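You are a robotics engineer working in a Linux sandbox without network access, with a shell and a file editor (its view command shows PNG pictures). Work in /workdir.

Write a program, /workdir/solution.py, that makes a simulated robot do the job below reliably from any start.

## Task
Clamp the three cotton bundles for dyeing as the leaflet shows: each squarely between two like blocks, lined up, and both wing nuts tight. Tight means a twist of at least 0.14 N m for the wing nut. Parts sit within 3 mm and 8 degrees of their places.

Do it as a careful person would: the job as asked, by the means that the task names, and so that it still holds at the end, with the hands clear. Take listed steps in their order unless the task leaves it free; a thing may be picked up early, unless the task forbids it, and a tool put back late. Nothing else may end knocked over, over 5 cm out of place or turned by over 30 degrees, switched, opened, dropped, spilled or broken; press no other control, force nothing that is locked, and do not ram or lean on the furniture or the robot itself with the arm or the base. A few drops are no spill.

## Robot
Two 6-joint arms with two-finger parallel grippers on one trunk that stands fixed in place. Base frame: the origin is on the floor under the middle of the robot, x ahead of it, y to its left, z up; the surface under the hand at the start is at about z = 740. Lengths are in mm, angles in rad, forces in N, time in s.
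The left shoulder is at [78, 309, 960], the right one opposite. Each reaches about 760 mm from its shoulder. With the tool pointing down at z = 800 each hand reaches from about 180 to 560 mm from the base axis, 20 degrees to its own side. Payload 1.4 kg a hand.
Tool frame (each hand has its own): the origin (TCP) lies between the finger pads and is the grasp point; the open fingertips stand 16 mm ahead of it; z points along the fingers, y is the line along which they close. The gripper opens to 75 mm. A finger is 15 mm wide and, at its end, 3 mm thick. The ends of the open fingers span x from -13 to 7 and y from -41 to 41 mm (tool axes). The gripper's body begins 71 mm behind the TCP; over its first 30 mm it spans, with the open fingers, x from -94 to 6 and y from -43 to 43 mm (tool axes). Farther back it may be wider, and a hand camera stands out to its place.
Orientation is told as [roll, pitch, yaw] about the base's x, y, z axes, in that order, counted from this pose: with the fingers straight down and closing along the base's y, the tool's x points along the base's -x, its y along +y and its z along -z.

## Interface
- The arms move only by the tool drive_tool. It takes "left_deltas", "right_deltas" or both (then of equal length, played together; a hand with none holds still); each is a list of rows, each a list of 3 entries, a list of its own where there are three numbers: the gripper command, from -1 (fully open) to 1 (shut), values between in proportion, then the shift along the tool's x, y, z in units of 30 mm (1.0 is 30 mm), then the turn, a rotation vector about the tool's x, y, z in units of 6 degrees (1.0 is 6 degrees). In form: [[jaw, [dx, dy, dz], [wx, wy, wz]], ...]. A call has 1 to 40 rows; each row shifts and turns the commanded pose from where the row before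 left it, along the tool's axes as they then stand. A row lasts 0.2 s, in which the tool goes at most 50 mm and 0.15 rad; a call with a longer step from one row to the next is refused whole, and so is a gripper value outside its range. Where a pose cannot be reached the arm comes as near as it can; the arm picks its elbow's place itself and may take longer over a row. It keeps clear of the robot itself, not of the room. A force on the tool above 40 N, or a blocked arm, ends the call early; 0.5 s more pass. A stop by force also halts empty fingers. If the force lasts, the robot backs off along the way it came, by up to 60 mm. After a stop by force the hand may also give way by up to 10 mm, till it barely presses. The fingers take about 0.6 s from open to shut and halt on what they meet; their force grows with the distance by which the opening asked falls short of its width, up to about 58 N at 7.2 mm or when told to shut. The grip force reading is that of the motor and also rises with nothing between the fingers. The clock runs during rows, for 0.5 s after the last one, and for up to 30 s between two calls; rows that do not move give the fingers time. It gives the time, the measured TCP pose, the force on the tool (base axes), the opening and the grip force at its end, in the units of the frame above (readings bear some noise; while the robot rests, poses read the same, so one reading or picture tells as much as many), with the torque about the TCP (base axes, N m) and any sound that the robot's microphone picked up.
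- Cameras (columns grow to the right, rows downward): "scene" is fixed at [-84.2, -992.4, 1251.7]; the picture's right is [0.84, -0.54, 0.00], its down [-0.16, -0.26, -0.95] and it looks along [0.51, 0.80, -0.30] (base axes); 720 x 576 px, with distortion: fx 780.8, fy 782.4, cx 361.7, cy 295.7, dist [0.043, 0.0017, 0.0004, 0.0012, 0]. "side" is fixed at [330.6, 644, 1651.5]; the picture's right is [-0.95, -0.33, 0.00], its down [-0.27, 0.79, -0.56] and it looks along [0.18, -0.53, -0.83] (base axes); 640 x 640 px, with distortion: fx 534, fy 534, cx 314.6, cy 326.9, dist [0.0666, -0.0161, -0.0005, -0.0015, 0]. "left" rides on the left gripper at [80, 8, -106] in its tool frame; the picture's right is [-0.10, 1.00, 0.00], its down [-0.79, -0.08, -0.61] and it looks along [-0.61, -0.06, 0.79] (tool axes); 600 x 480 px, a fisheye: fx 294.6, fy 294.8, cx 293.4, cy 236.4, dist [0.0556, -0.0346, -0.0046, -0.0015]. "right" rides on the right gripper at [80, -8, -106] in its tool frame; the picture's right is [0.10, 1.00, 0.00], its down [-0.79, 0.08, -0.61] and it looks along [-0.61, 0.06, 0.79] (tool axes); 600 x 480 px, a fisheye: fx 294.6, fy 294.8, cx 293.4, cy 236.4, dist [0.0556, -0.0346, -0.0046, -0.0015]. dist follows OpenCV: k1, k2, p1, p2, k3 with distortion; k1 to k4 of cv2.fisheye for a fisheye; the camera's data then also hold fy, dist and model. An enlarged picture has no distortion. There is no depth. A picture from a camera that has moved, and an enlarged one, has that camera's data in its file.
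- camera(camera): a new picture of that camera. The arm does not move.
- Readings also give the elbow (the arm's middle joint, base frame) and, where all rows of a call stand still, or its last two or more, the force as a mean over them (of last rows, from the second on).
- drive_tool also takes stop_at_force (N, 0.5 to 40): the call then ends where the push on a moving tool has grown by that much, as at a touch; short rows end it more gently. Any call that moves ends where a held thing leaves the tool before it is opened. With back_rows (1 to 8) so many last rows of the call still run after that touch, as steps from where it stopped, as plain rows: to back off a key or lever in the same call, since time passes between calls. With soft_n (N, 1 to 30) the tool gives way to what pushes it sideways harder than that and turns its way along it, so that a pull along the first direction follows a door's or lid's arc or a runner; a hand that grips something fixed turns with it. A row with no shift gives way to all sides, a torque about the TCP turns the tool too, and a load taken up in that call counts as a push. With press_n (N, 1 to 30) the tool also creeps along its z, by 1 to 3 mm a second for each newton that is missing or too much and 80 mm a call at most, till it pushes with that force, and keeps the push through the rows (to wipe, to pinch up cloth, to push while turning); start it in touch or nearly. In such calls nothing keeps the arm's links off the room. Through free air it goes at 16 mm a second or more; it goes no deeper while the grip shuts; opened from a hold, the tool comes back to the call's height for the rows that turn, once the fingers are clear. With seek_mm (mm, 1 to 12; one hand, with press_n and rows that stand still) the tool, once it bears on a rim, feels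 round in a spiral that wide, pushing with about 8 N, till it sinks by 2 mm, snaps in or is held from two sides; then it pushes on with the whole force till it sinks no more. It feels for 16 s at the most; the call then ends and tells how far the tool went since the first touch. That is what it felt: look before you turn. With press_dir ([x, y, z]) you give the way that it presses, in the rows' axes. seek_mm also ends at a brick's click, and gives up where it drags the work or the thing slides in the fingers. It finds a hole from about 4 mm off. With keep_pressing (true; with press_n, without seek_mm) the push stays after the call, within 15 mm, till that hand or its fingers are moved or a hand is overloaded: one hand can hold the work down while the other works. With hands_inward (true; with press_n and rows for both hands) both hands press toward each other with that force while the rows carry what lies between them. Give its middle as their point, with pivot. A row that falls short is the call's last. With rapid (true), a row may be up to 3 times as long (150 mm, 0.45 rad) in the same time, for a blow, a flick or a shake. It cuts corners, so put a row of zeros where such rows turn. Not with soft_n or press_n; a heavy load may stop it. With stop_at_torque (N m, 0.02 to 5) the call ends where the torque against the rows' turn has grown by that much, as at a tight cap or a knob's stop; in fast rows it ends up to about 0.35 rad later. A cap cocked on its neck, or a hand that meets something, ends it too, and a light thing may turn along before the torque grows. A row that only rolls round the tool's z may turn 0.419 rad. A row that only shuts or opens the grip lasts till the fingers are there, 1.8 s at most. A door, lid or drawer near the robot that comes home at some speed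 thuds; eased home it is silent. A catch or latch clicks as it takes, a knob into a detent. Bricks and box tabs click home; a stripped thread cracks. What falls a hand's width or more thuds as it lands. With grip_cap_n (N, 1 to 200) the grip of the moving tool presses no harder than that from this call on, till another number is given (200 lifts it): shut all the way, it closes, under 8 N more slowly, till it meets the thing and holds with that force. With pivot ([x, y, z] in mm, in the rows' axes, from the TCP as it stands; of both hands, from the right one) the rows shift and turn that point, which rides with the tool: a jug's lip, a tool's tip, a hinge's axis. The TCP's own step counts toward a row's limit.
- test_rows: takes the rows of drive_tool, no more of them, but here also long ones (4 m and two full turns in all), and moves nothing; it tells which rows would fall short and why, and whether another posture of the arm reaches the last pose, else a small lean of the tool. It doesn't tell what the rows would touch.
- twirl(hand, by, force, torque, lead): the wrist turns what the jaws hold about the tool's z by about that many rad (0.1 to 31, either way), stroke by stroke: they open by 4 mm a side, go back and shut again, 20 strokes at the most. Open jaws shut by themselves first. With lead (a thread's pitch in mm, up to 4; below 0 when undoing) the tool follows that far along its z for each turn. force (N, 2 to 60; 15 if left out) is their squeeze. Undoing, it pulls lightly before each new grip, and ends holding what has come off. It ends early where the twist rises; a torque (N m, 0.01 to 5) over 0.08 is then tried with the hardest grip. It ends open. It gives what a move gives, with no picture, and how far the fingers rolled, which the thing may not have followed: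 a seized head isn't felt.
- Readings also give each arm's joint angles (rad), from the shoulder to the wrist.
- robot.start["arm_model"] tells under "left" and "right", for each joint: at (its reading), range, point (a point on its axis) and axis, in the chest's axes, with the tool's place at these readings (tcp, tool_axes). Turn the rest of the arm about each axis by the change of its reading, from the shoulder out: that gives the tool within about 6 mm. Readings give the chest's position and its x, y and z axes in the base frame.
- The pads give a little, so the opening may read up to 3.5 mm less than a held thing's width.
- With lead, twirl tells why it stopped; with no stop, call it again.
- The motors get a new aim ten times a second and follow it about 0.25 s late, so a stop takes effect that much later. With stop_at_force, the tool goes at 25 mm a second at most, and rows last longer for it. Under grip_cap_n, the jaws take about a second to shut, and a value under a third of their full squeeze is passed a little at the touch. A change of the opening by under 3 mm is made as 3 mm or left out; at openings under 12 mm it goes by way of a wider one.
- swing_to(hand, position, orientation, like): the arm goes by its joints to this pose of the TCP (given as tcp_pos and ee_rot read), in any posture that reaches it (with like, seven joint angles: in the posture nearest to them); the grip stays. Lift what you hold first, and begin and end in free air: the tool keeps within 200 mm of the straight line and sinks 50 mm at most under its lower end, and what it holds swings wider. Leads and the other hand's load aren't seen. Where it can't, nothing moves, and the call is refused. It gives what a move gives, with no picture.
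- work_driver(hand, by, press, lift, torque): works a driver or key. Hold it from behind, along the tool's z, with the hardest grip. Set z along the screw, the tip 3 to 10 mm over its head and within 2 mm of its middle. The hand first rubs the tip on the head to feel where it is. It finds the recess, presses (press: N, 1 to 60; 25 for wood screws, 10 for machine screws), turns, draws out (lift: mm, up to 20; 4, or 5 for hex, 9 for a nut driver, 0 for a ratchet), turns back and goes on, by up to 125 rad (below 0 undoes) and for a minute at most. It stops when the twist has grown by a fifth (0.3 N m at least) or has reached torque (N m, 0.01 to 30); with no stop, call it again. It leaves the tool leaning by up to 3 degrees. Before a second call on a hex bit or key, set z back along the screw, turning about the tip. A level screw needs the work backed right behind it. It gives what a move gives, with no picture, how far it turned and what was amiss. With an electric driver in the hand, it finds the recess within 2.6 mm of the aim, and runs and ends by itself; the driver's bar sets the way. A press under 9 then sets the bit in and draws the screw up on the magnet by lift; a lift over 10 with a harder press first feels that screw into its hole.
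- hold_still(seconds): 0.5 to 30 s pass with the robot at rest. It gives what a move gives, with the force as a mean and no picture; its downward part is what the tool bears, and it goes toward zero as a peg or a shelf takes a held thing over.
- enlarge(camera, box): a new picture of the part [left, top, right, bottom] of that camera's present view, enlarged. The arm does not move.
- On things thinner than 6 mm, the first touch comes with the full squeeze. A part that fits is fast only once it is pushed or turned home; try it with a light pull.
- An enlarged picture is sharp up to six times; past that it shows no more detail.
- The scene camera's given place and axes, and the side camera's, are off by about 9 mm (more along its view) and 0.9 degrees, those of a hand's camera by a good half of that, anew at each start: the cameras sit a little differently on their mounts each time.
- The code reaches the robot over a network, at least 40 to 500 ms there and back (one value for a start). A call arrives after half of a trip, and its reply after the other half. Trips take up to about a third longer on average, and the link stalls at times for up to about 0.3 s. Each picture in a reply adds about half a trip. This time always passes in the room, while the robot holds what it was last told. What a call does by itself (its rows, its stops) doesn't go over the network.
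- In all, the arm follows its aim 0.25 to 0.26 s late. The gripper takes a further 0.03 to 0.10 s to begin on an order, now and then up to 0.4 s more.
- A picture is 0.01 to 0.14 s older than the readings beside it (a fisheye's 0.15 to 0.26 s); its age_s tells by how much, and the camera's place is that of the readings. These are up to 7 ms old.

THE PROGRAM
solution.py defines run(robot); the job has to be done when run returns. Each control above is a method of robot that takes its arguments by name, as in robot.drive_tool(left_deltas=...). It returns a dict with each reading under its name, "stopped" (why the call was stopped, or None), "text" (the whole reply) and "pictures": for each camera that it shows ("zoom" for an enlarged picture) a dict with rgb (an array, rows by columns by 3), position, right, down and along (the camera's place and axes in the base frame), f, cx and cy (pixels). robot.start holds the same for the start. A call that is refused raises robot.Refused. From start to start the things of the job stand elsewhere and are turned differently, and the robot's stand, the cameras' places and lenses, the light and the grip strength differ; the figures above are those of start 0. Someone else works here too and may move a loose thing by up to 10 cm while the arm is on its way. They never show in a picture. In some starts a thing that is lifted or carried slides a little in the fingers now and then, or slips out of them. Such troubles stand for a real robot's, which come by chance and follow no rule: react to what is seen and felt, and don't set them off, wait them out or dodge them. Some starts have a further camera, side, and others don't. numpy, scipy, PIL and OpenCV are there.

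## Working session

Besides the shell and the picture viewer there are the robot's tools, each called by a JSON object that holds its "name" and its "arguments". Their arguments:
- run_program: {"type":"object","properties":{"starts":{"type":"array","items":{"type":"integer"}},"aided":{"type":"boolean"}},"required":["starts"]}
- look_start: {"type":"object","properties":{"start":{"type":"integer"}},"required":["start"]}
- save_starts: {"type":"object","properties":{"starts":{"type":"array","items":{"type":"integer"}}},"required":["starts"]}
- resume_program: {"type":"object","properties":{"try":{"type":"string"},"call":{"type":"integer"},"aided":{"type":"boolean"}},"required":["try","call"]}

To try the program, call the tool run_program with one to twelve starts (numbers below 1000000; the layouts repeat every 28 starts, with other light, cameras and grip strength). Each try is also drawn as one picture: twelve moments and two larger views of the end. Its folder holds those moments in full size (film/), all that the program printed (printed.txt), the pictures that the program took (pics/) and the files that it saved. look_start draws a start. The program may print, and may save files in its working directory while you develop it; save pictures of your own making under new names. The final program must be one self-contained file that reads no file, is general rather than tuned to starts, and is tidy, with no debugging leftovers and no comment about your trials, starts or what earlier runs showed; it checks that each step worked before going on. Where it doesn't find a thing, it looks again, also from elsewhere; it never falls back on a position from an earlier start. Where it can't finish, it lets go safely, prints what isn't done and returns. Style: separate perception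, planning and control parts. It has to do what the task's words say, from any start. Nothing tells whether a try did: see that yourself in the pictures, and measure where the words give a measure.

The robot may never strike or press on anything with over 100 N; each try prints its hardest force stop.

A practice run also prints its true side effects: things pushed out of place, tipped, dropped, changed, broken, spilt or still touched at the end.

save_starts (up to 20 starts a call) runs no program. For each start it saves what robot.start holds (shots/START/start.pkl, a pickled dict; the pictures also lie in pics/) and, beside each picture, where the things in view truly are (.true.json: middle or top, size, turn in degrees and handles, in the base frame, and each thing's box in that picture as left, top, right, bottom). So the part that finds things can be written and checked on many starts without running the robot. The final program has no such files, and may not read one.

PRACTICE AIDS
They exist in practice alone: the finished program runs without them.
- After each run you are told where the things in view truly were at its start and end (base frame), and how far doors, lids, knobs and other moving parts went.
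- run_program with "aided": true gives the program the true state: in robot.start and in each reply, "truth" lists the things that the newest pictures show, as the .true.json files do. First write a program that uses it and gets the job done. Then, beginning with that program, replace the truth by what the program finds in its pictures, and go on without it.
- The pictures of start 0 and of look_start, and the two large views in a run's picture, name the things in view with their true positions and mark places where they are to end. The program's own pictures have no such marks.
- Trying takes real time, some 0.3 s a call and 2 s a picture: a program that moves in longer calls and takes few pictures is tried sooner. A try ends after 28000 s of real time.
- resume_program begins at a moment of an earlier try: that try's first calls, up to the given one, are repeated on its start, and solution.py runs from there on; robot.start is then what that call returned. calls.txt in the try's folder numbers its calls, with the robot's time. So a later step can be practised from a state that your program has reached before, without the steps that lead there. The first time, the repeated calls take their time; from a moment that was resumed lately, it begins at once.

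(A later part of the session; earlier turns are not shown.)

```bash
cd /workdir/dev; cat p5_plan.py p6_control.py
```

```text
# ======================================================================================
# Planning
# ======================================================================================

@dataclass
class Grip:
    """How a kind of part is held."""
    width: float
    force: float
    tip_height: float                    # of the fingertips over the part's underside
    yaw: float = 0.0                     # of the tool in the part's frame
    across: float = 0.0                  # from the part's origin to the middle between the jaws
    pitch: float = 14 * DEG              # the one that suits best

    @property
    def opening(self):
        return min(WIDEST_OPENING, round(self.width + 22))

    @property
    def release(self):
        return round(self.width + 12)


GRIPS = {'round': Grip(38, 30, 7.0), 'square': Grip(33.6, 30, 7.0), 'triangle': Grip(37.5, 30, 7.0, across=6.25),
         'bundle': Grip(52, 15, 4.5), 'bar': Grip(40, 55, 3.0, pitch=3 * DEG), 'nut': Grip(36, 200, 6.0, yaw=math.pi / 2)}
STUD_GRIP = Grip(6, 55, 50)
PITCHES = np.array([14, 3, 24, -8, 33, 41, 46]) * DEG
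FINE_PITCHES = PITCHES[:4]
PAD_MIDDLE, FINGERTIP = (-1.0, 0.0, 11.0), [(6.5, 0.0, 16.0), (-6.5, 0.0, 16.0)]
SHUT_TIPS = [(x, y, 16.0) for x in (-6.5, 6.5) for y in (-2.5, 2.5)]
TABLE_GRID = np.array([(x, y, TABLE_Z) for x in range(240, 620, 20) for y in range(-640, 660, 20)])
LOOK_HEIGHT = 45.0
EASY_REACH = 475.0
IMPOSSIBLE = 100.0
STROKE_END = 90 * DEG                    # of the hand, to either side of the arm's direction


def grasp_pose(grip, pitch, flip=0.0):
    """The tool's pose in the frame of a part that it grips."""
    tool = tool_pose((0, 0, 0), 0.0, pitch)
    tool[:3, 3] = -apply(tool, PAD_MIDDLE)[0], 0, grip.tip_height - apply(tool, FINGERTIP)[:, 2].min()
    return shift(y=grip.across) @ turn(z=grip.yaw + flip) @ tool


def ways_to_hold(shape, pitches):
    """The grasps of a kind of part at these pitches, each with its cost."""
    grip = GRIPS[shape.name]
    return [(2.5 * abs(pitch - grip.pitch), grasp_pose(grip, pitch, flip))
            for pitch in pitches for flip in ((0.0, math.pi) if grip.across else (0.0,))]


def squared_in_jaws(held):
    """The pose in the tool's frame that a part takes when the jaws shut on its flat y faces."""
    across = np.array([0.0, math.copysign(1, held[1, 1]), 0.0])
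    return pose(rotation(np.cross(held[:3, 1], across)) @ held[:3, :3], held[:3, 3] * (1, 0, 1))


def tool_yaw(tool):
    return math.atan2(-tool[0, 1], tool[1, 1])


def gap(shape, place, part, floor=0.0):
    """About the least distance, up to 40 mm, from a shape at a pose to what of a part rises above the floor."""
    bodies = [body for body in part.shape.bodies if part.position[2] + body.vertices[:, 2].max() > floor]
    points = apply(inverse(part.pose) @ place, shape.points)
    points = points[(points[:, 2] < part.shape.height + 40) & (np.hypot(*points[:, :2].T) < part.shape.radius + 60)]
    if not len(points) or not bodies:
        return 40.0
    edges = apply(inverse(place) @ part.pose, np.vstack([body.points for body in bodies]))
    return float(min(*(body.distance(points).min() for body in bodies), shape.distance(edges).min(), 40.0))


@dataclass
class Move:
    """An arm that takes a part by a grasp, and the pose to which it is to bring the part."""
    cost: float
    arm: Arm
    grasp: np.ndarray
    goal: np.ndarray


def easiest(moves):
    return min((move for move in moves if move.cost < IMPOSSIBLE), key=lambda move: move.cost, default=None)


class Planner:
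    """Chooses arms, grasps, places and paths from what the scene knows."""

    def __init__(self, scene):
        self.scene = scene

    def clearance(self, shape, place, *ignored, floor=0.0):
        return min((gap(shape, place, part, floor) for part in self.scene.standing(*ignored)), default=40.0)

    # ---------------------------------------------------------------- paths

    @staticmethod
    def within_reach(arm, tool):
        """The pose, drawn in or raised forward as far as the elbow and the wrist need it."""
        for _ in range(40):
            elbow, wrist = arm.joints(arm.reading_for(tool, rounds=1))[2:4]
            azimuth = arm.polar(tool[:3, 3])[0]
            if elbow < JOINT_RANGES[2, 0] - 0.03:
                tool = shift(*-4 * heading(azimuth)) @ tool
            elif wrist > JOINT_RANGES[3, 1]:
                tool = pose(rotation(1.5 * DEG * heading(azimuth - math.pi / 2)) @ tool[:3, :3], tool[:3, 3])
            else:
                break
        return tool

    def sweep(self, arm, start, end):
        """Poses from start to end, round the arm's root and the way that the wrist can turn."""
        def unfold(tool):
            azimuth, radius = arm.polar(tool[:3, 3])
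            yaw = azimuth + wrap(tool_yaw(tool) - azimuth)
            return np.array([azimuth, radius, tool[2, 3], yaw]), turn(z=-yaw) @ pose(tool[:3, :3])

        (first, first_lean), (last, last_lean) = unfold(start), unfold(end)
        count = 1 + int(max(length(end[:3, 3] - start[:3, 3]) / 30, abs(last[3] - first[3]) / 0.25))
        poses = []
        for share in np.linspace(0, 1, count + 1):
            azimuth, radius, z, yaw = first + (last - first) * share
            tool = level_pose(*arm.point(azimuth, radius, z), yaw) @ blend(first_lean, last_lean, share)
            poses.append(self.within_reach(arm, tool))
        return poses

    def route(self, arm, goal):
        """Up, across and down to the goal, no higher than is needed to pass well clear of things."""
        start = arm.pose
        bodies = [(gripper_shape(5 * math.ceil(arm.opening / 5)), np.eye(4))]
        bodies += [(part.shape, part.local.value) for part in self.scene.parts if part.holder is arm]
        all_known = all(part.found for part in self.scene.parts)
        for height in TABLE_Z + np.array([40, 65, 90, 115, 135, 160] if all_known else [160]):
            path = self.sweep(arm, *(shift(z=max(0, height - tool[2, 3])) @ tool for tool in (start, goal)))
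            if all(self.clearance(shape, tool @ local) > 14 for tool in path for shape, local in bodies) \
                    and not any(map(arm.meets_body, path)):
                break
        return path

    @staticmethod
    def facing(arm, position, target):
        """The tool's pose at a position from which its camera has the target in the free part of its picture."""
        yaw, pitch = math.atan2(*(target - position)[1::-1]), 0.0
        for _ in range(3):
            sight = target - apply(tool_pose(position, yaw, pitch), arm.lens[:3, 3])
            pitch = math.atan2(length(sight[:2]), -sight[2]) - 17 * DEG
        return tool_pose(position, yaw, pitch)

    def watch_poses(self, watcher, worker, tool):
        """Two poses from which the watcher together best sees the bar's ends past the worker at this pose."""
        base = self.scene.base.pose
        middle = apply(base, (0, 0, 60))
        ends = apply(base, [(x, 0, z) for x in STUDS for z in (BOARD_TOP + 10, STUD_TOP + 15)])
        busy, gripper, back = worker.skeleton(tool), gripper_shape(40), inverse(tool)

        def keeps_off(watching):
            return nearest(np.vstack([watcher.skeleton(watching), watching[:3, 3]]), np.vstack([busy, ends])) > 150

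        poses, gains = [], []
        for offset, radius, z in itertools.product(range(-60, 31, 10), range(240, 600, 50), range(900, 1110, 40)):
            position = watcher.point(watcher.polar(middle)[0] - offset * DEG * watcher.side, radius, z)
            watching = self.facing(watcher, position, middle)
            if not 230 < position[0] < 560 or watcher.slack(watching) < 0.05 or watcher.meets_body(watching) \
                    or not keeps_off(watching):
                continue
            eye = apply(watching, watcher.lens[:3, 3])
            free = ~gripper.hides(apply(back, eye), apply(back, ends), 12.0)
            free &= [nearest(np.linspace(eye, end, 20), busy[:15]) > 60 for end in ends]
            sights = ends[1::2] - eye
            worth = (0.1 + 0.9 * free.reshape(2, 2).all(1)) * (400 / np.linalg.norm(sights, axis=1)) ** 2
            worth *= ramp(unit(eye - middle)[2], 0.2, 0.45)
            poses.append(watching)
            gains.append([w * (np.eye(3) - np.outer(s, s)) for w, s in zip(worth, unit(sights))])
        gains = np.reshape(gains, (-1, 2, 3, 3))
        doubts = np.trace(np.linalg.inv(gains[:, None] + gains + 0.05 * np.eye(3)), axis1=3, axis2=4).sum(2)
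        for pair in np.transpose(np.unravel_index(np.argsort(doubts, axis=None), doubts.shape)):
            if all(map(keeps_off, self.sweep(watcher, *(poses[k] for k in pair)))):
                return [poses[k] for k in pair]
        return []

    # ---------------------------------------------------------------- grasps

    def strain(self, arm, tool, opening, *ignored):
        """How awkward it is to work at this pose of the tool; at least IMPOSSIBLE where it cannot be done."""
        slack = min(arm.slack(tool), arm.slack(shift(z=30) @ tool) + 0.02)
        gripper = gripper_shape(opening)
        heights = apply(tool, gripper.corners)[:, 2]
        if slack < 0 or heights[gripper.corners[:, 2] < -20].min() < TABLE_Z + 7 or arm.meets_body(tool):
            return IMPOSSIBLE * (2 + abs(slack))
        clearance = self.clearance(gripper, tool, *ignored, floor=heights.min() - 1.0)
        if clearance < 2.5:
            return IMPOSSIBLE + 2.5 - clearance
        return 4 * max(0.0, 0.2 - slack) + max(0.0, 1 - clearance / 12) + 0.15 * abs(arm.joints(tool)[5])

    def best_turn(self, arm, part, place, grasp, opening=None):
        """The least strain of holding the part at a place by this grasp, and the place turned to suit."""
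        opening = opening or GRIPS[part.shape.name].release
        turned = [place @ like for like in part.shape.likenesses()]
        return min(((self.strain(arm, each @ grasp, opening, part), each) for each in turned),
                   key=lambda option: option[0])

    def pickups(self, part, pitches, offsets=(0,)):
        """For each arm and way to hold the part: its cost, the arm and the grasp."""
        for arm, (cost, way), offset in itertools.product(self.scene.arms, ways_to_hold(part.shape, pitches), offsets):
            if arm.polar(part.position)[1] < 720 + abs(offset):
                grasp = shift(offset) @ way
                strain, turned = self.best_turn(arm, part, part.pose, grasp, GRIPS[part.shape.name].opening)
                if strain < IMPOSSIBLE:
                    yield strain + cost + abs(offset) / 60, arm, inverse(part.pose) @ turned @ grasp

    def goal_strain(self, arm, part, goal, grasp):
        """The strain of holding the part at its goal; a nut also has to be turned there."""
        if part.shape is NUT:
            return self.stroke_strain(arm, part, goal, grasp)
        return self.best_turn(arm, part, goal, grasp)[0]

    def direct(self, part, goal):
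        """The easiest way to take the part to the goal in one go, or None."""
        return easiest(Move(cost + self.goal_strain(arm, part, goal, grasp), arm, grasp, goal) for cost, arm, grasp
                       in self.pickups(part, FINE_PITCHES, (0, -30, 30) if part.shape is BAR else (0,)))

    @staticmethod
    def stroke_room(arm, tool):
        """How far the hand may still turn clockwise."""
        return wrap(tool_yaw(tool) - arm.polar(tool[:3, 3])[0]) + STROKE_END

    def stroke_start(self, arm, place, grasp):
        """The tool's pose at which it grips a nut for the longest stroke."""
        tools = [place @ like @ grasp for like in NUT.likenesses()]
        return min(tools, key=lambda tool: abs(self.stroke_room(arm, tool) - STROKE_END - 15 * DEG))

    def stroke_strain(self, arm, nut, place, grasp):
        """The strain of turning a nut at this place through whole strokes."""
        middle = arm.polar(place[:3, 3])[0] - tool_yaw(place @ grasp)
        return max(self.strain(arm, place @ turn(z=middle + angle) @ grasp, GRIPS['nut'].release, nut)
                   for angle in (-STROKE_END, 0, STROKE_END))

    def turning(self, nut):
        """The easiest arm and grasp by which to turn a nut that is on its stud, or None."""
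        return easiest(Move(cost + self.stroke_strain(arm, nut, nut.pose, grasp), arm, grasp, nut.pose)
                       for arm in self.scene.arms for cost, grasp in ways_to_hold(NUT, FINE_PITCHES))

    # ---------------------------------------------------------------- bringing parts within reach

    def room(self, part, points, yaw, kept_free=()):
        """At each of the points, how far the part would keep from all else, and from the table's edge."""
        spine, girth = (np.linspace(-135, 135, 10), 24) if part.shape is BAR else ([0.0], part.shape.radius)
        discs = points[:, None] + np.outer(spine, heading(yaw)) + (0, 0, 5)
        others = [(other.shape, other.pose) for other in self.scene.standing(part)] + list(kept_free)
        rooms = [shape.solids[0].distance(apply(inverse(place), discs)).min(1) for shape, place in others]
        inside = [min(map(self.scene.room_on_table, row[[0, -1]])) for row in discs]
        return np.min(rooms, axis=0) - girth, np.array(inside) - girth

    def spots(self, part, points, yaw, kept_free=()):
        """Those of the points at which the part may stand, each with the room that it has there."""
        rooms, inside = self.room(part, points, yaw, kept_free)
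        return [(point, room) for point, room in zip(points, np.minimum(rooms, inside - 10)) if room > 10]

    def useful_grasps(self, arm, part, goal=None):
        """The grasps by which the arm could take the part on to its goal, if it has one."""
        grasps = [grasp for _, grasp in ways_to_hold(part.shape, FINE_PITCHES[:3])]
        return [grasp for grasp in grasps if goal is not None and self.goal_strain(arm, part, goal, grasp) < IMPOSSIBLE] or grasps

    def taking_strain(self, arm, part, place, grasps):
        """How awkward it would be for the arm to take the part from this place by one of the grasps."""
        return min(self.best_turn(arm, part, place, grasp, GRIPS[part.shape.name].opening)[0] for grasp in grasps)

    def relay(self, part, receiver, final_goal, kept_free):
        """A move that sets the part down on the table where the receiving arm gets at it well, or None."""
        grasps = self.useful_grasps(receiver, part, final_goal)
        elsewhere = TABLE_GRID[np.linalg.norm(TABLE_GRID - part.position, axis=1) > 30]
        pickups = sorted(self.pickups(part, FINE_PITCHES if part.shape is BAR else PITCHES), key=lambda pickup: pickup[0])
        yaws = np.arange(0, 180, 15) * DEG if part.shape is BAR else [0.0]
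        options = [(max(0, abs(receiver.polar(point)[1] - 370) - 80) / 25 + max(0, arm.polar(point)[1] - 480) / 50
                    + max(0, 50 - room) / 15 + length(point - part.position) / 400, arm, point, yaw)
                   for yaw in yaws if pickups for point, room in self.spots(part, elsewhere, yaw, kept_free)
                   for arm in {pickup[1] for pickup in pickups}]
        moves = []
        for awkwardness, arm, point, yaw in sorted(options, key=lambda option: option[0])[:150]:
            if moves and awkwardness > easiest(moves).cost - 1:
                break
            if part.shape is not BAR:
                yaw = np.mean([each.polar(point)[0] for each in (arm, receiver)]) - GRIPS[part.shape.name].yaw
            goal = level_pose(*point, yaw)
            awkwardness += self.taking_strain(receiver, part, goal, grasps)
            moves += [Move(cost + awkwardness + self.best_turn(arm, part, goal, grasp)[0], arm, grasp, goal)
                      for cost, _, grasp in [pickup for pickup in pickups if pickup[1] is arm][:4] if awkwardness < IMPOSSIBLE]
            moves = [move for move in moves if move.cost < IMPOSSIBLE]
        return easiest(moves)

    @staticmethod
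    def press_pose(arm, point, roll):
        """The pose, as upright as the arm's reach allows, at which the shut fingertips bear on a point."""
        for pitch in np.arange(0, 56, 3) * DEG:
            tool = tool_pose((0, 0, 0), arm.polar(point)[0], pitch) @ turn(z=roll)
            tips = apply(tool, SHUT_TIPS)
            tool[:3, 3] = point - (*tips[:, :2].mean(0), tips[:, 2].min())
            if arm.slack(tool) > 0.06:
                break
        return tool

    def drag(self, part, receiver):
        """How to draw in a part that no grasp reaches by pressing on its top: the arm and the tool's poses, or None."""
        yaw, top = yaw_of(part.pose), np.array([0, 0, HUB_TOP if part.shape is NUT else part.shape.height])
        steps = np.array([(x, y, 0) for x in range(-200, 1, 10) for y in range(-300, 301, 20)])
        points = flat_on_table(part.pose)[:3, 3] + steps
        options = [(length(point - part.position) / 100 + max(0, 35 - room) / 8 + max(0, arm.polar(point)[1] - 490) / 15
                    + 3 * (arm is not receiver), arm, point)
                   for point, room in self.spots(part, points, yaw) for arm in self.scene.arms if arm.polar(point)[1] < 560]
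        best, grasps = (IMPOSSIBLE, None), self.useful_grasps(receiver, part)
        for awkwardness, taker, point in sorted(options, key=lambda option: option[0])[:200]:
            if awkwardness > best[0] - 0.5:
                break
            track = np.linspace(part.position, point, 2 + int(length(point - part.position) / 25))
            rooms = self.room(part, track, yaw)[0]
            if rooms[1:].min() < min(8, rooms[0]) or self.taking_strain(taker, part, level_pose(*point, yaw), grasps) >= IMPOSSIBLE:
                continue
            for arm, roll in itertools.product(self.scene.arms, (-90 * DEG, 90 * DEG)):
                if arm.polar(part.position)[1] < 750:
                    tools = [self.press_pose(arm, each + top, roll) for each in track]
                    strain = max(self.strain(arm, tool, 0, part) for tool in tools) + 8 * max(0, tilt_of(tools[0]) - 35 * DEG)
                    best = min(best, (awkwardness + strain, (arm, tools)), key=lambda option: option[0])
        return best[1]

    # ---------------------------------------------------------------- the base

    @staticmethod
    def stretch(arm, base_pose):
        """By how much the studs lie outside the ring in which the arm works at ease."""
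        radii = [arm.polar(apply(base_pose, (x, 0, 0)))[1] for x in (*STUDS, 0)]
        return max(max(radii) - EASY_REACH, 260 - min(radii))

    def builder(self):
        """The arm that reaches the base best."""
        return min(self.scene.arms, key=lambda arm: self.stretch(arm, self.scene.base.pose))

    def base_move(self):
        """Where to slide the base so that one arm reaches both studs: the path, and the parts in its way."""
        base, best = self.scene.base, (math.inf, None, [])
        steps = range(-200, 201, 20)
        goals = [level_pose(*base.position + (x, y, 0), yaw_of(base.pose) + yaw * DEG)
                 for x in steps for y in steps for yaw in (0, -12, 12, -25, 25, -40, 40)]
        options = []
        for goal in goals:
            stretch = min(self.stretch(arm, goal) for arm in self.scene.arms)
            if stretch < -8:
                ends = apply(goal, [(x, 0, 0) for x in STUDS]) - apply(base.pose, [(x, 0, 0) for x in STUDS])
                twist = abs(wrap(yaw_of(goal) - yaw_of(base.pose)))
                options.append((np.linalg.norm(ends, axis=1).mean() + 100 * twist + 2 * max(0, stretch + 25), goal))
        for cost, goal in sorted(options, key=lambda option: option[0]):
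            if cost > best[0]:
                break
            if min(self.scene.room_on_table(corner) for corner in apply(goal, BASE.solids[0].vertices)) < 15:
                continue
            path = [blend(base.pose, goal, share) for share in np.linspace(0, 1, 6)[1:]]
            gaps = {part: [BASE.solids[0].distance(apply(inverse(place) @ part.pose, part.shape.points)).min()
                           for place in path] for part in self.scene.standing(base) if part.holder is None}
            in_way = [part for part in gaps if min(gaps[part]) < 10 or gaps[part][-1] < 22]
            cost += sum(1000 if part.shape is BAR else 90 for part in in_way)
            best = min(best, (cost, path, in_way), key=lambda option: option[0])
        return best[1:]

    def stud_grasp(self, path):
        """The easiest arm and grasp by which to slide the base along the path, or None."""
        base, moves = self.scene.base, []
        for arm, x, pitch, yaw in itertools.product(self.scene.arms, STUDS, PITCHES[:5], np.arange(0, 360, 20) * DEG):
            grasp = shift(x) @ turn(z=yaw) @ grasp_pose(STUD_GRIP, pitch)
            cost = sum(self.strain(arm, place @ grasp, 40, base) for place in (base.pose, path[-1]))
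            travel = length((path[-1] @ grasp - base.pose @ grasp)[:3, 3])
            moves.append(Move(cost + abs(pitch) - travel / 30, arm, grasp, path[-1]))
        return easiest(moves)


# ======================================================================================
# Control
# ======================================================================================

FAST, SLOW, CREEP = 36.0, 12.0, 4.0      # millimetres in a row
ROW_TURN = 0.13
MOST_ROWS = 40


class Trouble(Exception):
    """A step went wrong, and has to be planned anew."""


def steps_between(start, end, speed):
    """The poses along a straight move, one for each row."""
    twist = twist_between(start, end)
    count = max(1, math.ceil(max(length(twist[:3]) / speed, length(twist[3:]) / ROW_TURN)))
    return [start @ twist_pose(twist * (k + 1) / count) for k in range(count)]


class Hand:
    """Moves an arm's tool to true poses, and works its gripper."""

    def __init__(self, robot, planner, arm):
        self.robot, self.planner, self.arm = robot, planner, arm
        self.jaw = -1.0
        self.reply = robot.start

    def _send(self, twists, **options):
        rows = [[self.jaw, (twist[:3] / 30).tolist(), (twist[3:] / (6 * DEG)).tolist()] for twist in twists]
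        try:
            self.reply = self.robot.drive_tool(**{self.arm.name + '_deltas': rows}, **options)
        except self.robot.Refused as refusal:
            raise Trouble(str(refusal)) from refusal
        self.arm.note(self.reply)

    def _wait(self, rows, **options):
        self._send(np.zeros((rows, 6)), **options)

    def drive(self, *legs, speed=FAST, rest=2, **options):
        """Go along each leg, a list of poses, with a pause between one leg and the next."""
        reads = [self.arm.read]
        for leg in legs:
            for tool in leg:
                reads += steps_between(reads[-1], self.arm.reading_for(tool), speed)
            reads.append(reads[-1])
        reads += reads[-1:] * (rest - 1)
        for first in range(0, len(reads) - 1, MOST_ROWS):
            batch = reads[first:first + MOST_ROWS + 1]
            self._send(map(twist_between, batch, batch[1:]), **options)
            if self.reply['stopped']:
                raise Trouble(self.reply['stopped'])
            if length((self.arm.read - batch[-1])[:3, 3]) > 18:
                raise Trouble('the arm did not get there')

    def _run_up(self, goal):
        """A pose from which the joints come to the goal always the same way, which takes up their play."""
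        sideways = heading(self.arm.polar(goal[:3, 3])[0] + math.pi / 2)
        return pose(rotation((0, 0, 1 * DEG)) @ goal[:3, :3], goal[:3, 3] + 4 * sideways + (0, 0, 6))

    def travel(self, goal):
        """Go to a pose in free air, over the top of whatever stands between."""
        goal = self.planner.within_reach(self.arm, goal)
        run_up = self._run_up(goal)
        step = twist_between(self.arm.pose, goal)
        near = length((goal - self.arm.pose)[:2, 3]) < 12 and length(step[3:]) < 0.2
        route = [] if near else self.planner.route(self.arm, run_up)
        self.drive(*[leg for leg in (route[:1], route[1:], [run_up], [goal]) if leg])

    def rise(self, height, speed=SLOW):
        self.drive([self.planner.within_reach(self.arm, shift(z=height) @ self.arm.pose)], speed=speed)

    def touch_down(self, tool):
        """Come down to a pose, or to where the held part meets the table before that."""
        self.drive([shift(z=7) @ tool], speed=SLOW, rest=1)
        with contextlib.suppress(Trouble):
            self.drive([tool], speed=CREEP / 2, stop_at_force=12)

    def stir(self, tool, width):
        """Circle ever wider about a pose, so that a hole which rests on a stud finds it."""
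        self.drive([shift(*(1 + (width - 1) * share) * heading(6 * math.pi * share)) @ tool
                    for share in np.linspace(0, 1, 34)] + [tool], speed=SLOW)

    def drag(self, tools):
        """Go along the poses while pressing down lightly, make up for the arm's lag, and lift off."""
        def pressing():
            return {'press_n': 5, 'press_dir': (-self.arm.pose[2, :3]).tolist()}

        self.drive([shift(z=3) @ tools[0]], speed=SLOW, rest=1)
        self._wait(6, **pressing())
        for leg in (tools, tools[-1:]):
            sunk = shift(z=(self.arm.pose - leg[0])[2, 3])
            with contextlib.suppress(Trouble):
                self.drive([sunk @ tool for tool in leg], speed=2 * CREEP, **pressing())
        reached = self.arm.pose
        with contextlib.suppress(Trouble):
            self.rise(LOOK_HEIGHT)
        return reached

    def screw(self, axis, angle, advance):
        """Turn clockwise about the upright line through a point, and sink by `advance` meanwhile.

        Gives the angle turned, and the torque against it.  A sharp rise of the torque ends the turn.
        """
        start, shares = self.arm.pose, np.linspace(0, 1, 1 + math.ceil(abs(angle) / 0.12))[1:]
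        guard = {'stop_at_torque': 0.15} if angle > 0.5 else {}
        with contextlib.suppress(Trouble):
            self.drive([level_pose(*axis - (0, 0, share * advance), -share * angle) @ shift(*-axis) @ start
                        for share in shares], rest=3, **guard)
        turned = wrap(tool_yaw(start) - tool_yaw(self.arm.pose) - angle / 2) + angle / 2
        return turned, self.reply[self.arm.name + '_wrist_torque'][2]

    def set_opening(self, opening):
        """The fingers go to this opening during the next move."""
        self.jaw = 1 - 2 * opening / WIDEST_OPENING

    def open(self, opening):
        self.set_opening(opening)
        self._wait(3)

    def close(self, force):
        """Shut the fingers with this force; gives the width of what they hold."""
        self.jaw = 1.0
        self._wait(6, grip_cap_n=force)
        return self.arm.opening

    def parked(self):
        azimuth, radius = self.arm.polar(self.arm.pose[:3, 3])
        return azimuth * self.arm.side > 0 and self.arm.pose[2, 3] > TABLE_Z + 150

    def park(self):
        azimuth = 25 * DEG * self.arm.side
        self.travel(tool_pose(self.arm.point(azimuth, 280, 940), azimuth, PITCHES[0]))
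```

```bash
cd /workdir/dev; sed -n 1,270p p7_job.py
```

```text
# ======================================================================================
# The job
# ======================================================================================

# Poses for looking over the table: azimuth to the arm's own side, radius, height, pitch.
LOOKOUTS = [(-22, 340, 930, 15), (-22, 460, 910, 15), (15, 400, 930, 15), (-45, 400, 900, 15),
            (0, 270, 900, 8), (35, 330, 900, 15), (0, 500, 880, 22)]
TRIES = 10
JUST_SET = spread(1.5, 1.5, 2.5, 2.5)
JOGGED = spread(0.7, 0.1, 0.05, 0.3)
STACKED = spread(1.5, 0.25, 0.3, 2.5)
SEATED = spread(0.35, 0.2, 0.2, 0.2)
DRAGGED = spread(4, 0.1, 0.05, 1.8)
MOST_STROKES = 30
ARM_STIFFNESS = 4.6                      # N to a millimetre of bending that the readings do not show
TIGHT, AMPLY_TIGHT = 0.14, 0.26          # N m


class Unfinished(Exception):
    """The job cannot be brought to its end."""


@dataclass
class Slot:
    """A place on the base, and the part that has been brought there."""
    label: str
    shape: Shape
    place: np.ndarray
    tolerance: float = 2.0               # how far off the part may lie; it widens with each attempt
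    part: Part = None
    attempts: int = 0
    tight: bool = False

    @property
    def is_pocket(self):
        return self.place[2, 3] < BOARD_TOP


def leaflet_slots():
    """The places in the order in which the leaflet fills them."""
    def blocks(label, z, tolerance):
        return [Slot(f'{label} {shape.name} block', shape, shift(*POCKETS[shape.name], z), tolerance) for shape in BLOCKS]

    bundles = [Slot(f'bundle on the {name} block', BUNDLE, shift(x, 0, POCKET_FLOOR + 16), 1.4)
               for name, (x, _) in POCKETS.items()]
    bar = Slot('bar', BAR, shift(z=POCKET_FLOOR + 52))
    nuts = [Slot(f'wing nut by the {name} blocks', NUT, shift(x, 0, BAR_TOP)) for name, x in zip(('round', 'triangle'), STUDS)]
    # The upper blocks are laid most exactly, since the bar may carry them along by the play of its holes.
    return blocks('lower', POCKET_FLOOR, 2.0) + bundles + blocks('upper', POCKET_FLOOR + 36, 0.9) + [bar] + nuts


class Job:
    def __init__(self, robot):
        self.scene = Scene(robot)
        self.base = self.scene.base
        self.planner = Planner(self.scene)
        self.hands = {arm: Hand(robot, self.planner, arm) for arm in self.scene.arms}
        self.slots = leaflet_slots()
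        self.taken_from = None

    def hand_for(self, arm):
        """This arm's hand, once the other one is out of its way."""
        for other, hand in self.hands.items():
            if other is not arm and not hand.parked():
                hand.park()
        return self.hands[arm]

    # ---------------------------------------------------------------- looking

    def look_from(self, arm, azimuth, radius, z, pitch):
        hand = self.hand_for(arm)
        azimuth *= DEG * arm.side
        hand.set_opening(WIDEST_OPENING)
        hand.travel(tool_pose(arm.point(azimuth, radius, z), azimuth, pitch * DEG))
        if not arm.calibrated:
            self.scene.calibrate_camera(arm)
        self.scene.scan(arm)

    def search(self):
        """Look from one place after another until every part is found."""
        for lookout, arm in itertools.product(LOOKOUTS, self.scene.arms):
            if all(part.found for part in self.scene.parts):
                return
            self.look_from(arm, *lookout)

    def survey(self):
        for arm in self.scene.arms:
            self.scene.calibrate_camera(arm)
            self.scene.scan(arm)
        for arm, lookout in itertools.product(self.scene.arms, LOOKOUTS[:3]):
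            self.look_from(arm, *lookout)
        self.search()
        for arm in self.scene.arms:
            arm.errors.loosen(0.2 * ARM_ERRORS)
        return True

    def inspect(self, arm, part):
        """Measure a part that the hand stands over."""
        (part if part.holder is None else self.base).local.loosen(NUDGED)
        seen = part in self.scene.scan(arm)
        if part.found and (part.holder is not None or part.shape is NUT):
            seen = self.scene.measure_closely(arm, part)
        if not seen:
            part.put(None, part.pose, ON_TABLE)
            part.found = False
            raise Trouble(f'the {part.shape.name} is not where it was')

    def check_hold(self, arm, part):
        """Measure how the part sits in the fingers."""
        if not self.scene.measure_closely(arm, part):
            part.local.loosen(2 * part.play())
            if not self.scene.measure(self.scene.wide_view(arm), part):
                raise Trouble(f'the {part.shape.name} is not seen in the hand')

    # ---------------------------------------------------------------- taking and setting down

    def stand_over(self, hand, part, grasp):
        """Bring the tool by sight to above a pose that is given in the part's frame; gives that pose."""
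        planned = part.pose
        tool = planned @ grasp
        for _ in range(3):
            hand.travel(shift(z=LOOK_HEIGHT) @ tool)
            self.inspect(hand.arm, part)
            aimed, tool = tool, part.shape.turned_like(part.pose, planned) @ grasp
            change = twist_between(aimed, tool)
            if length(change[:3]) > 30 or length(change[3:]) > 0.3:
                break
            if length(change[:3]) < 2.5:
                return tool
        raise Trouble(f'the {part.shape.name} has moved')

    def take(self, part, move):
        hand, grip = self.hand_for(move.arm), GRIPS[part.shape.name]
        hand.set_opening(grip.opening)
        tool = self.stand_over(hand, part, move.grasp)
        if self.planner.clearance(gripper_shape(grip.opening), tool, part) < 0.5:
            raise Trouble(f'no room to take the {part.shape.name}')
        hand.drive([tool], speed=SLOW)
        if abs(hand.close(grip.force) - grip.width + 1) > 5:
            raise Trouble(f'the fingers missed the {part.shape.name}')
        if part.holder is None:
            self.taken_from = flat_on_table(part.pose)
        part.put(hand.arm, part.pose, spread(1.5, 0.5, 1.5, 2))
        if part.shape is BAR:
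            part.local.reset(squared_in_jaws(part.local.value), 0.6 * part.play())
        hand.rise(LOOK_HEIGHT)

    def let_go(self, hand, part, holder):
        part.put(holder, part.pose, JUST_SET)
        hand.open(GRIPS[part.shape.name].release)
        hand.rise(LOOK_HEIGHT)

    def set_down(self, part, goal):
        """Set a held part on the table."""
        hand = self.hands[part.holder]
        goal = self.planner.best_turn(hand.arm, part, goal, inverse(part.local.value))[1]
        hand.travel(shift(z=LOOK_HEIGHT) @ goal @ inverse(part.local.value))
        self.scene.scan(hand.arm)
        self.check_hold(hand.arm, part)
        hand.touch_down(goal @ inverse(part.local.value))
        self.let_go(hand, part, None)
        part.put(None, flat_on_table(part.pose), NUDGED)

    def draw_in(self, part, arm, tools):
        """Press on the part's top with the shut fingers, and draw it along."""
        hand, planned = self.hand_for(arm), part.position
        hand.set_opening(GRIPS[part.shape.name].opening)
        self.stand_over(hand, part, inverse(part.pose) @ tools[0])
        tools = [shift(*part.position - planned) @ tool for tool in tools]
        hand.close(20)
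        step = apply(hand.drag(tools), SHUT_TIPS).mean(0) - apply(tools[0], SHUT_TIPS).mean(0)
        part.put(None, shift(*step[:2]) @ part.pose, spread(8, 0.3, 0.3, 10))
        hand.rise(LOOK_HEIGHT)
        hand.open(WIDEST_OPENING)
        self.inspect(arm, part)

    def bring(self, part, receiver, final_goal=None, kept_free=()):
        """Bring a part to where the receiving arm can take it, or a step nearer to that."""
        if move := self.planner.relay(part, receiver, final_goal, kept_free):
            self.take(part, move)
            self.set_down(part, move.goal)
        elif way := self.planner.drag(part, receiver):
            self.draw_in(part, *way)
        else:
            raise Trouble(f'no way to move the {part.shape.name}')

    # ---------------------------------------------------------------- the base

    def slide_base(self, path):
        move = self.planner.stud_grasp(path)
        if move is None:
            raise Trouble('no stud is within reach')
        hand = self.hand_for(move.arm)
        hand.set_opening(40)
        hand.drive([self.stand_over(hand, self.base, move.grasp)], speed=SLOW)
        if not 2 < hand.close(STUD_GRIP.force) < 9:
            raise Trouble('the fingers missed the stud')
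        hand.drive([place @ move.grasp for place in path], speed=SLOW)
        self.base.put(None, path[-1], spread(8, 0.3, 0.3, 8))
        hand.open(40)
        hand.rise(LOOK_HEIGHT + 20)
        self.inspect(hand.arm, self.base)

    def position_base(self, leeway=0):
        """One step toward having the base where an arm reaches all of it; tells whether it is there."""
        if not self.base.found:
            raise Trouble('the base is not found')
        if self.planner.stretch(self.planner.builder(), self.base.pose) <= leeway:
            return True
        path, in_way = self.planner.base_move()
        if in_way:
            arm = min(self.scene.arms, key=lambda arm: self.planner.stretch(arm, path[-1]))
            self.bring(in_way[0], arm, kept_free=[(BASE, place) for place in path])
        elif path:
            self.slide_base(path)
        return path is None

    # ---------------------------------------------------------------- stacking

    def sight(self, arm, part):
        """Measure both the held part and the base."""
        self.base.local.loosen(JOGGED)
        part.local.loosen(0.3 * IN_FINGERS)
        if part.shape is NUT:
            self.scene.measure_clamp(arm)
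            return self.scene.measure_stud(arm, part)
        seen = any(other is self.base or other.settled for other in self.scene.scan(arm))
        self.check_hold(arm, part)
        return seen

    def line_up(self, hand, part, place, within, rounds=5):
        """Bring the held part by sight to a place in the base's frame."""
        for _ in range(rounds):
            hand.travel(self.base.pose @ place @ inverse(part.local.value))
            if not self.sight(hand.arm, part) and within > 2:
                self.base.found = False
                raise Trouble('the base is not where it was')
            miss = twist_between(self.base.pose @ place, part.pose)
            log('  line_up', _fmt(miss))
            if length(miss[:2]) < within and 20 * abs(miss[5]) < within:
                return

    def insert(self, part, slot):
        hand = self.hands[part.holder]
        goal = self.planner.best_turn(hand.arm, part, self.base.pose @ slot.place, inverse(part.local.value))[1]
        place = inverse(self.base.pose) @ goal
        self.line_up(hand, part, shift(z=35) @ place, 6)
        if slot.is_pocket:
            self.line_up(hand, part, shift(z=10) @ place, 0.5)
            hand.drive([self.base.pose @ shift(z=-0.5) @ place @ inverse(part.local.value)], speed=CREEP)
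        else:
            self.line_up(hand, part, shift(z=16) @ place, 2)
            self.line_up(hand, part, shift(z=1.5) @ place, 0.6 * slot.tolerance, rounds=8)
        log('  down', _fmt(twist_between(self.base.pose @ place, part.pose)))
        self.let_go(hand, part, self.base)
        if not slot.is_pocket:
            part.local.reset(level_pose(*part.local.value[:2, 3], place[2, 3], yaw_of(part.local.value)), STACKED)
        self.inspect(hand.arm, part)

    def watch(self, hand, stands, bar):
        """Measure the bar and the base from each stand; gives where its holes are from the studs' tips."""
        self.base.local.loosen(0.5 * JOGGED)
        bar.local.loosen(0.3 * bar.play())
        if isinstance(bar.holder, Arm):
            bar.holder.drift.loosen(0.5 * DRIFT)
        seen = False
        for stand in sorted(stands, key=lambda stand: length((stand - hand.arm.pose)[:3, 3])):
            if length((stand - hand.arm.pose)[:3, 3]) > 15:
```

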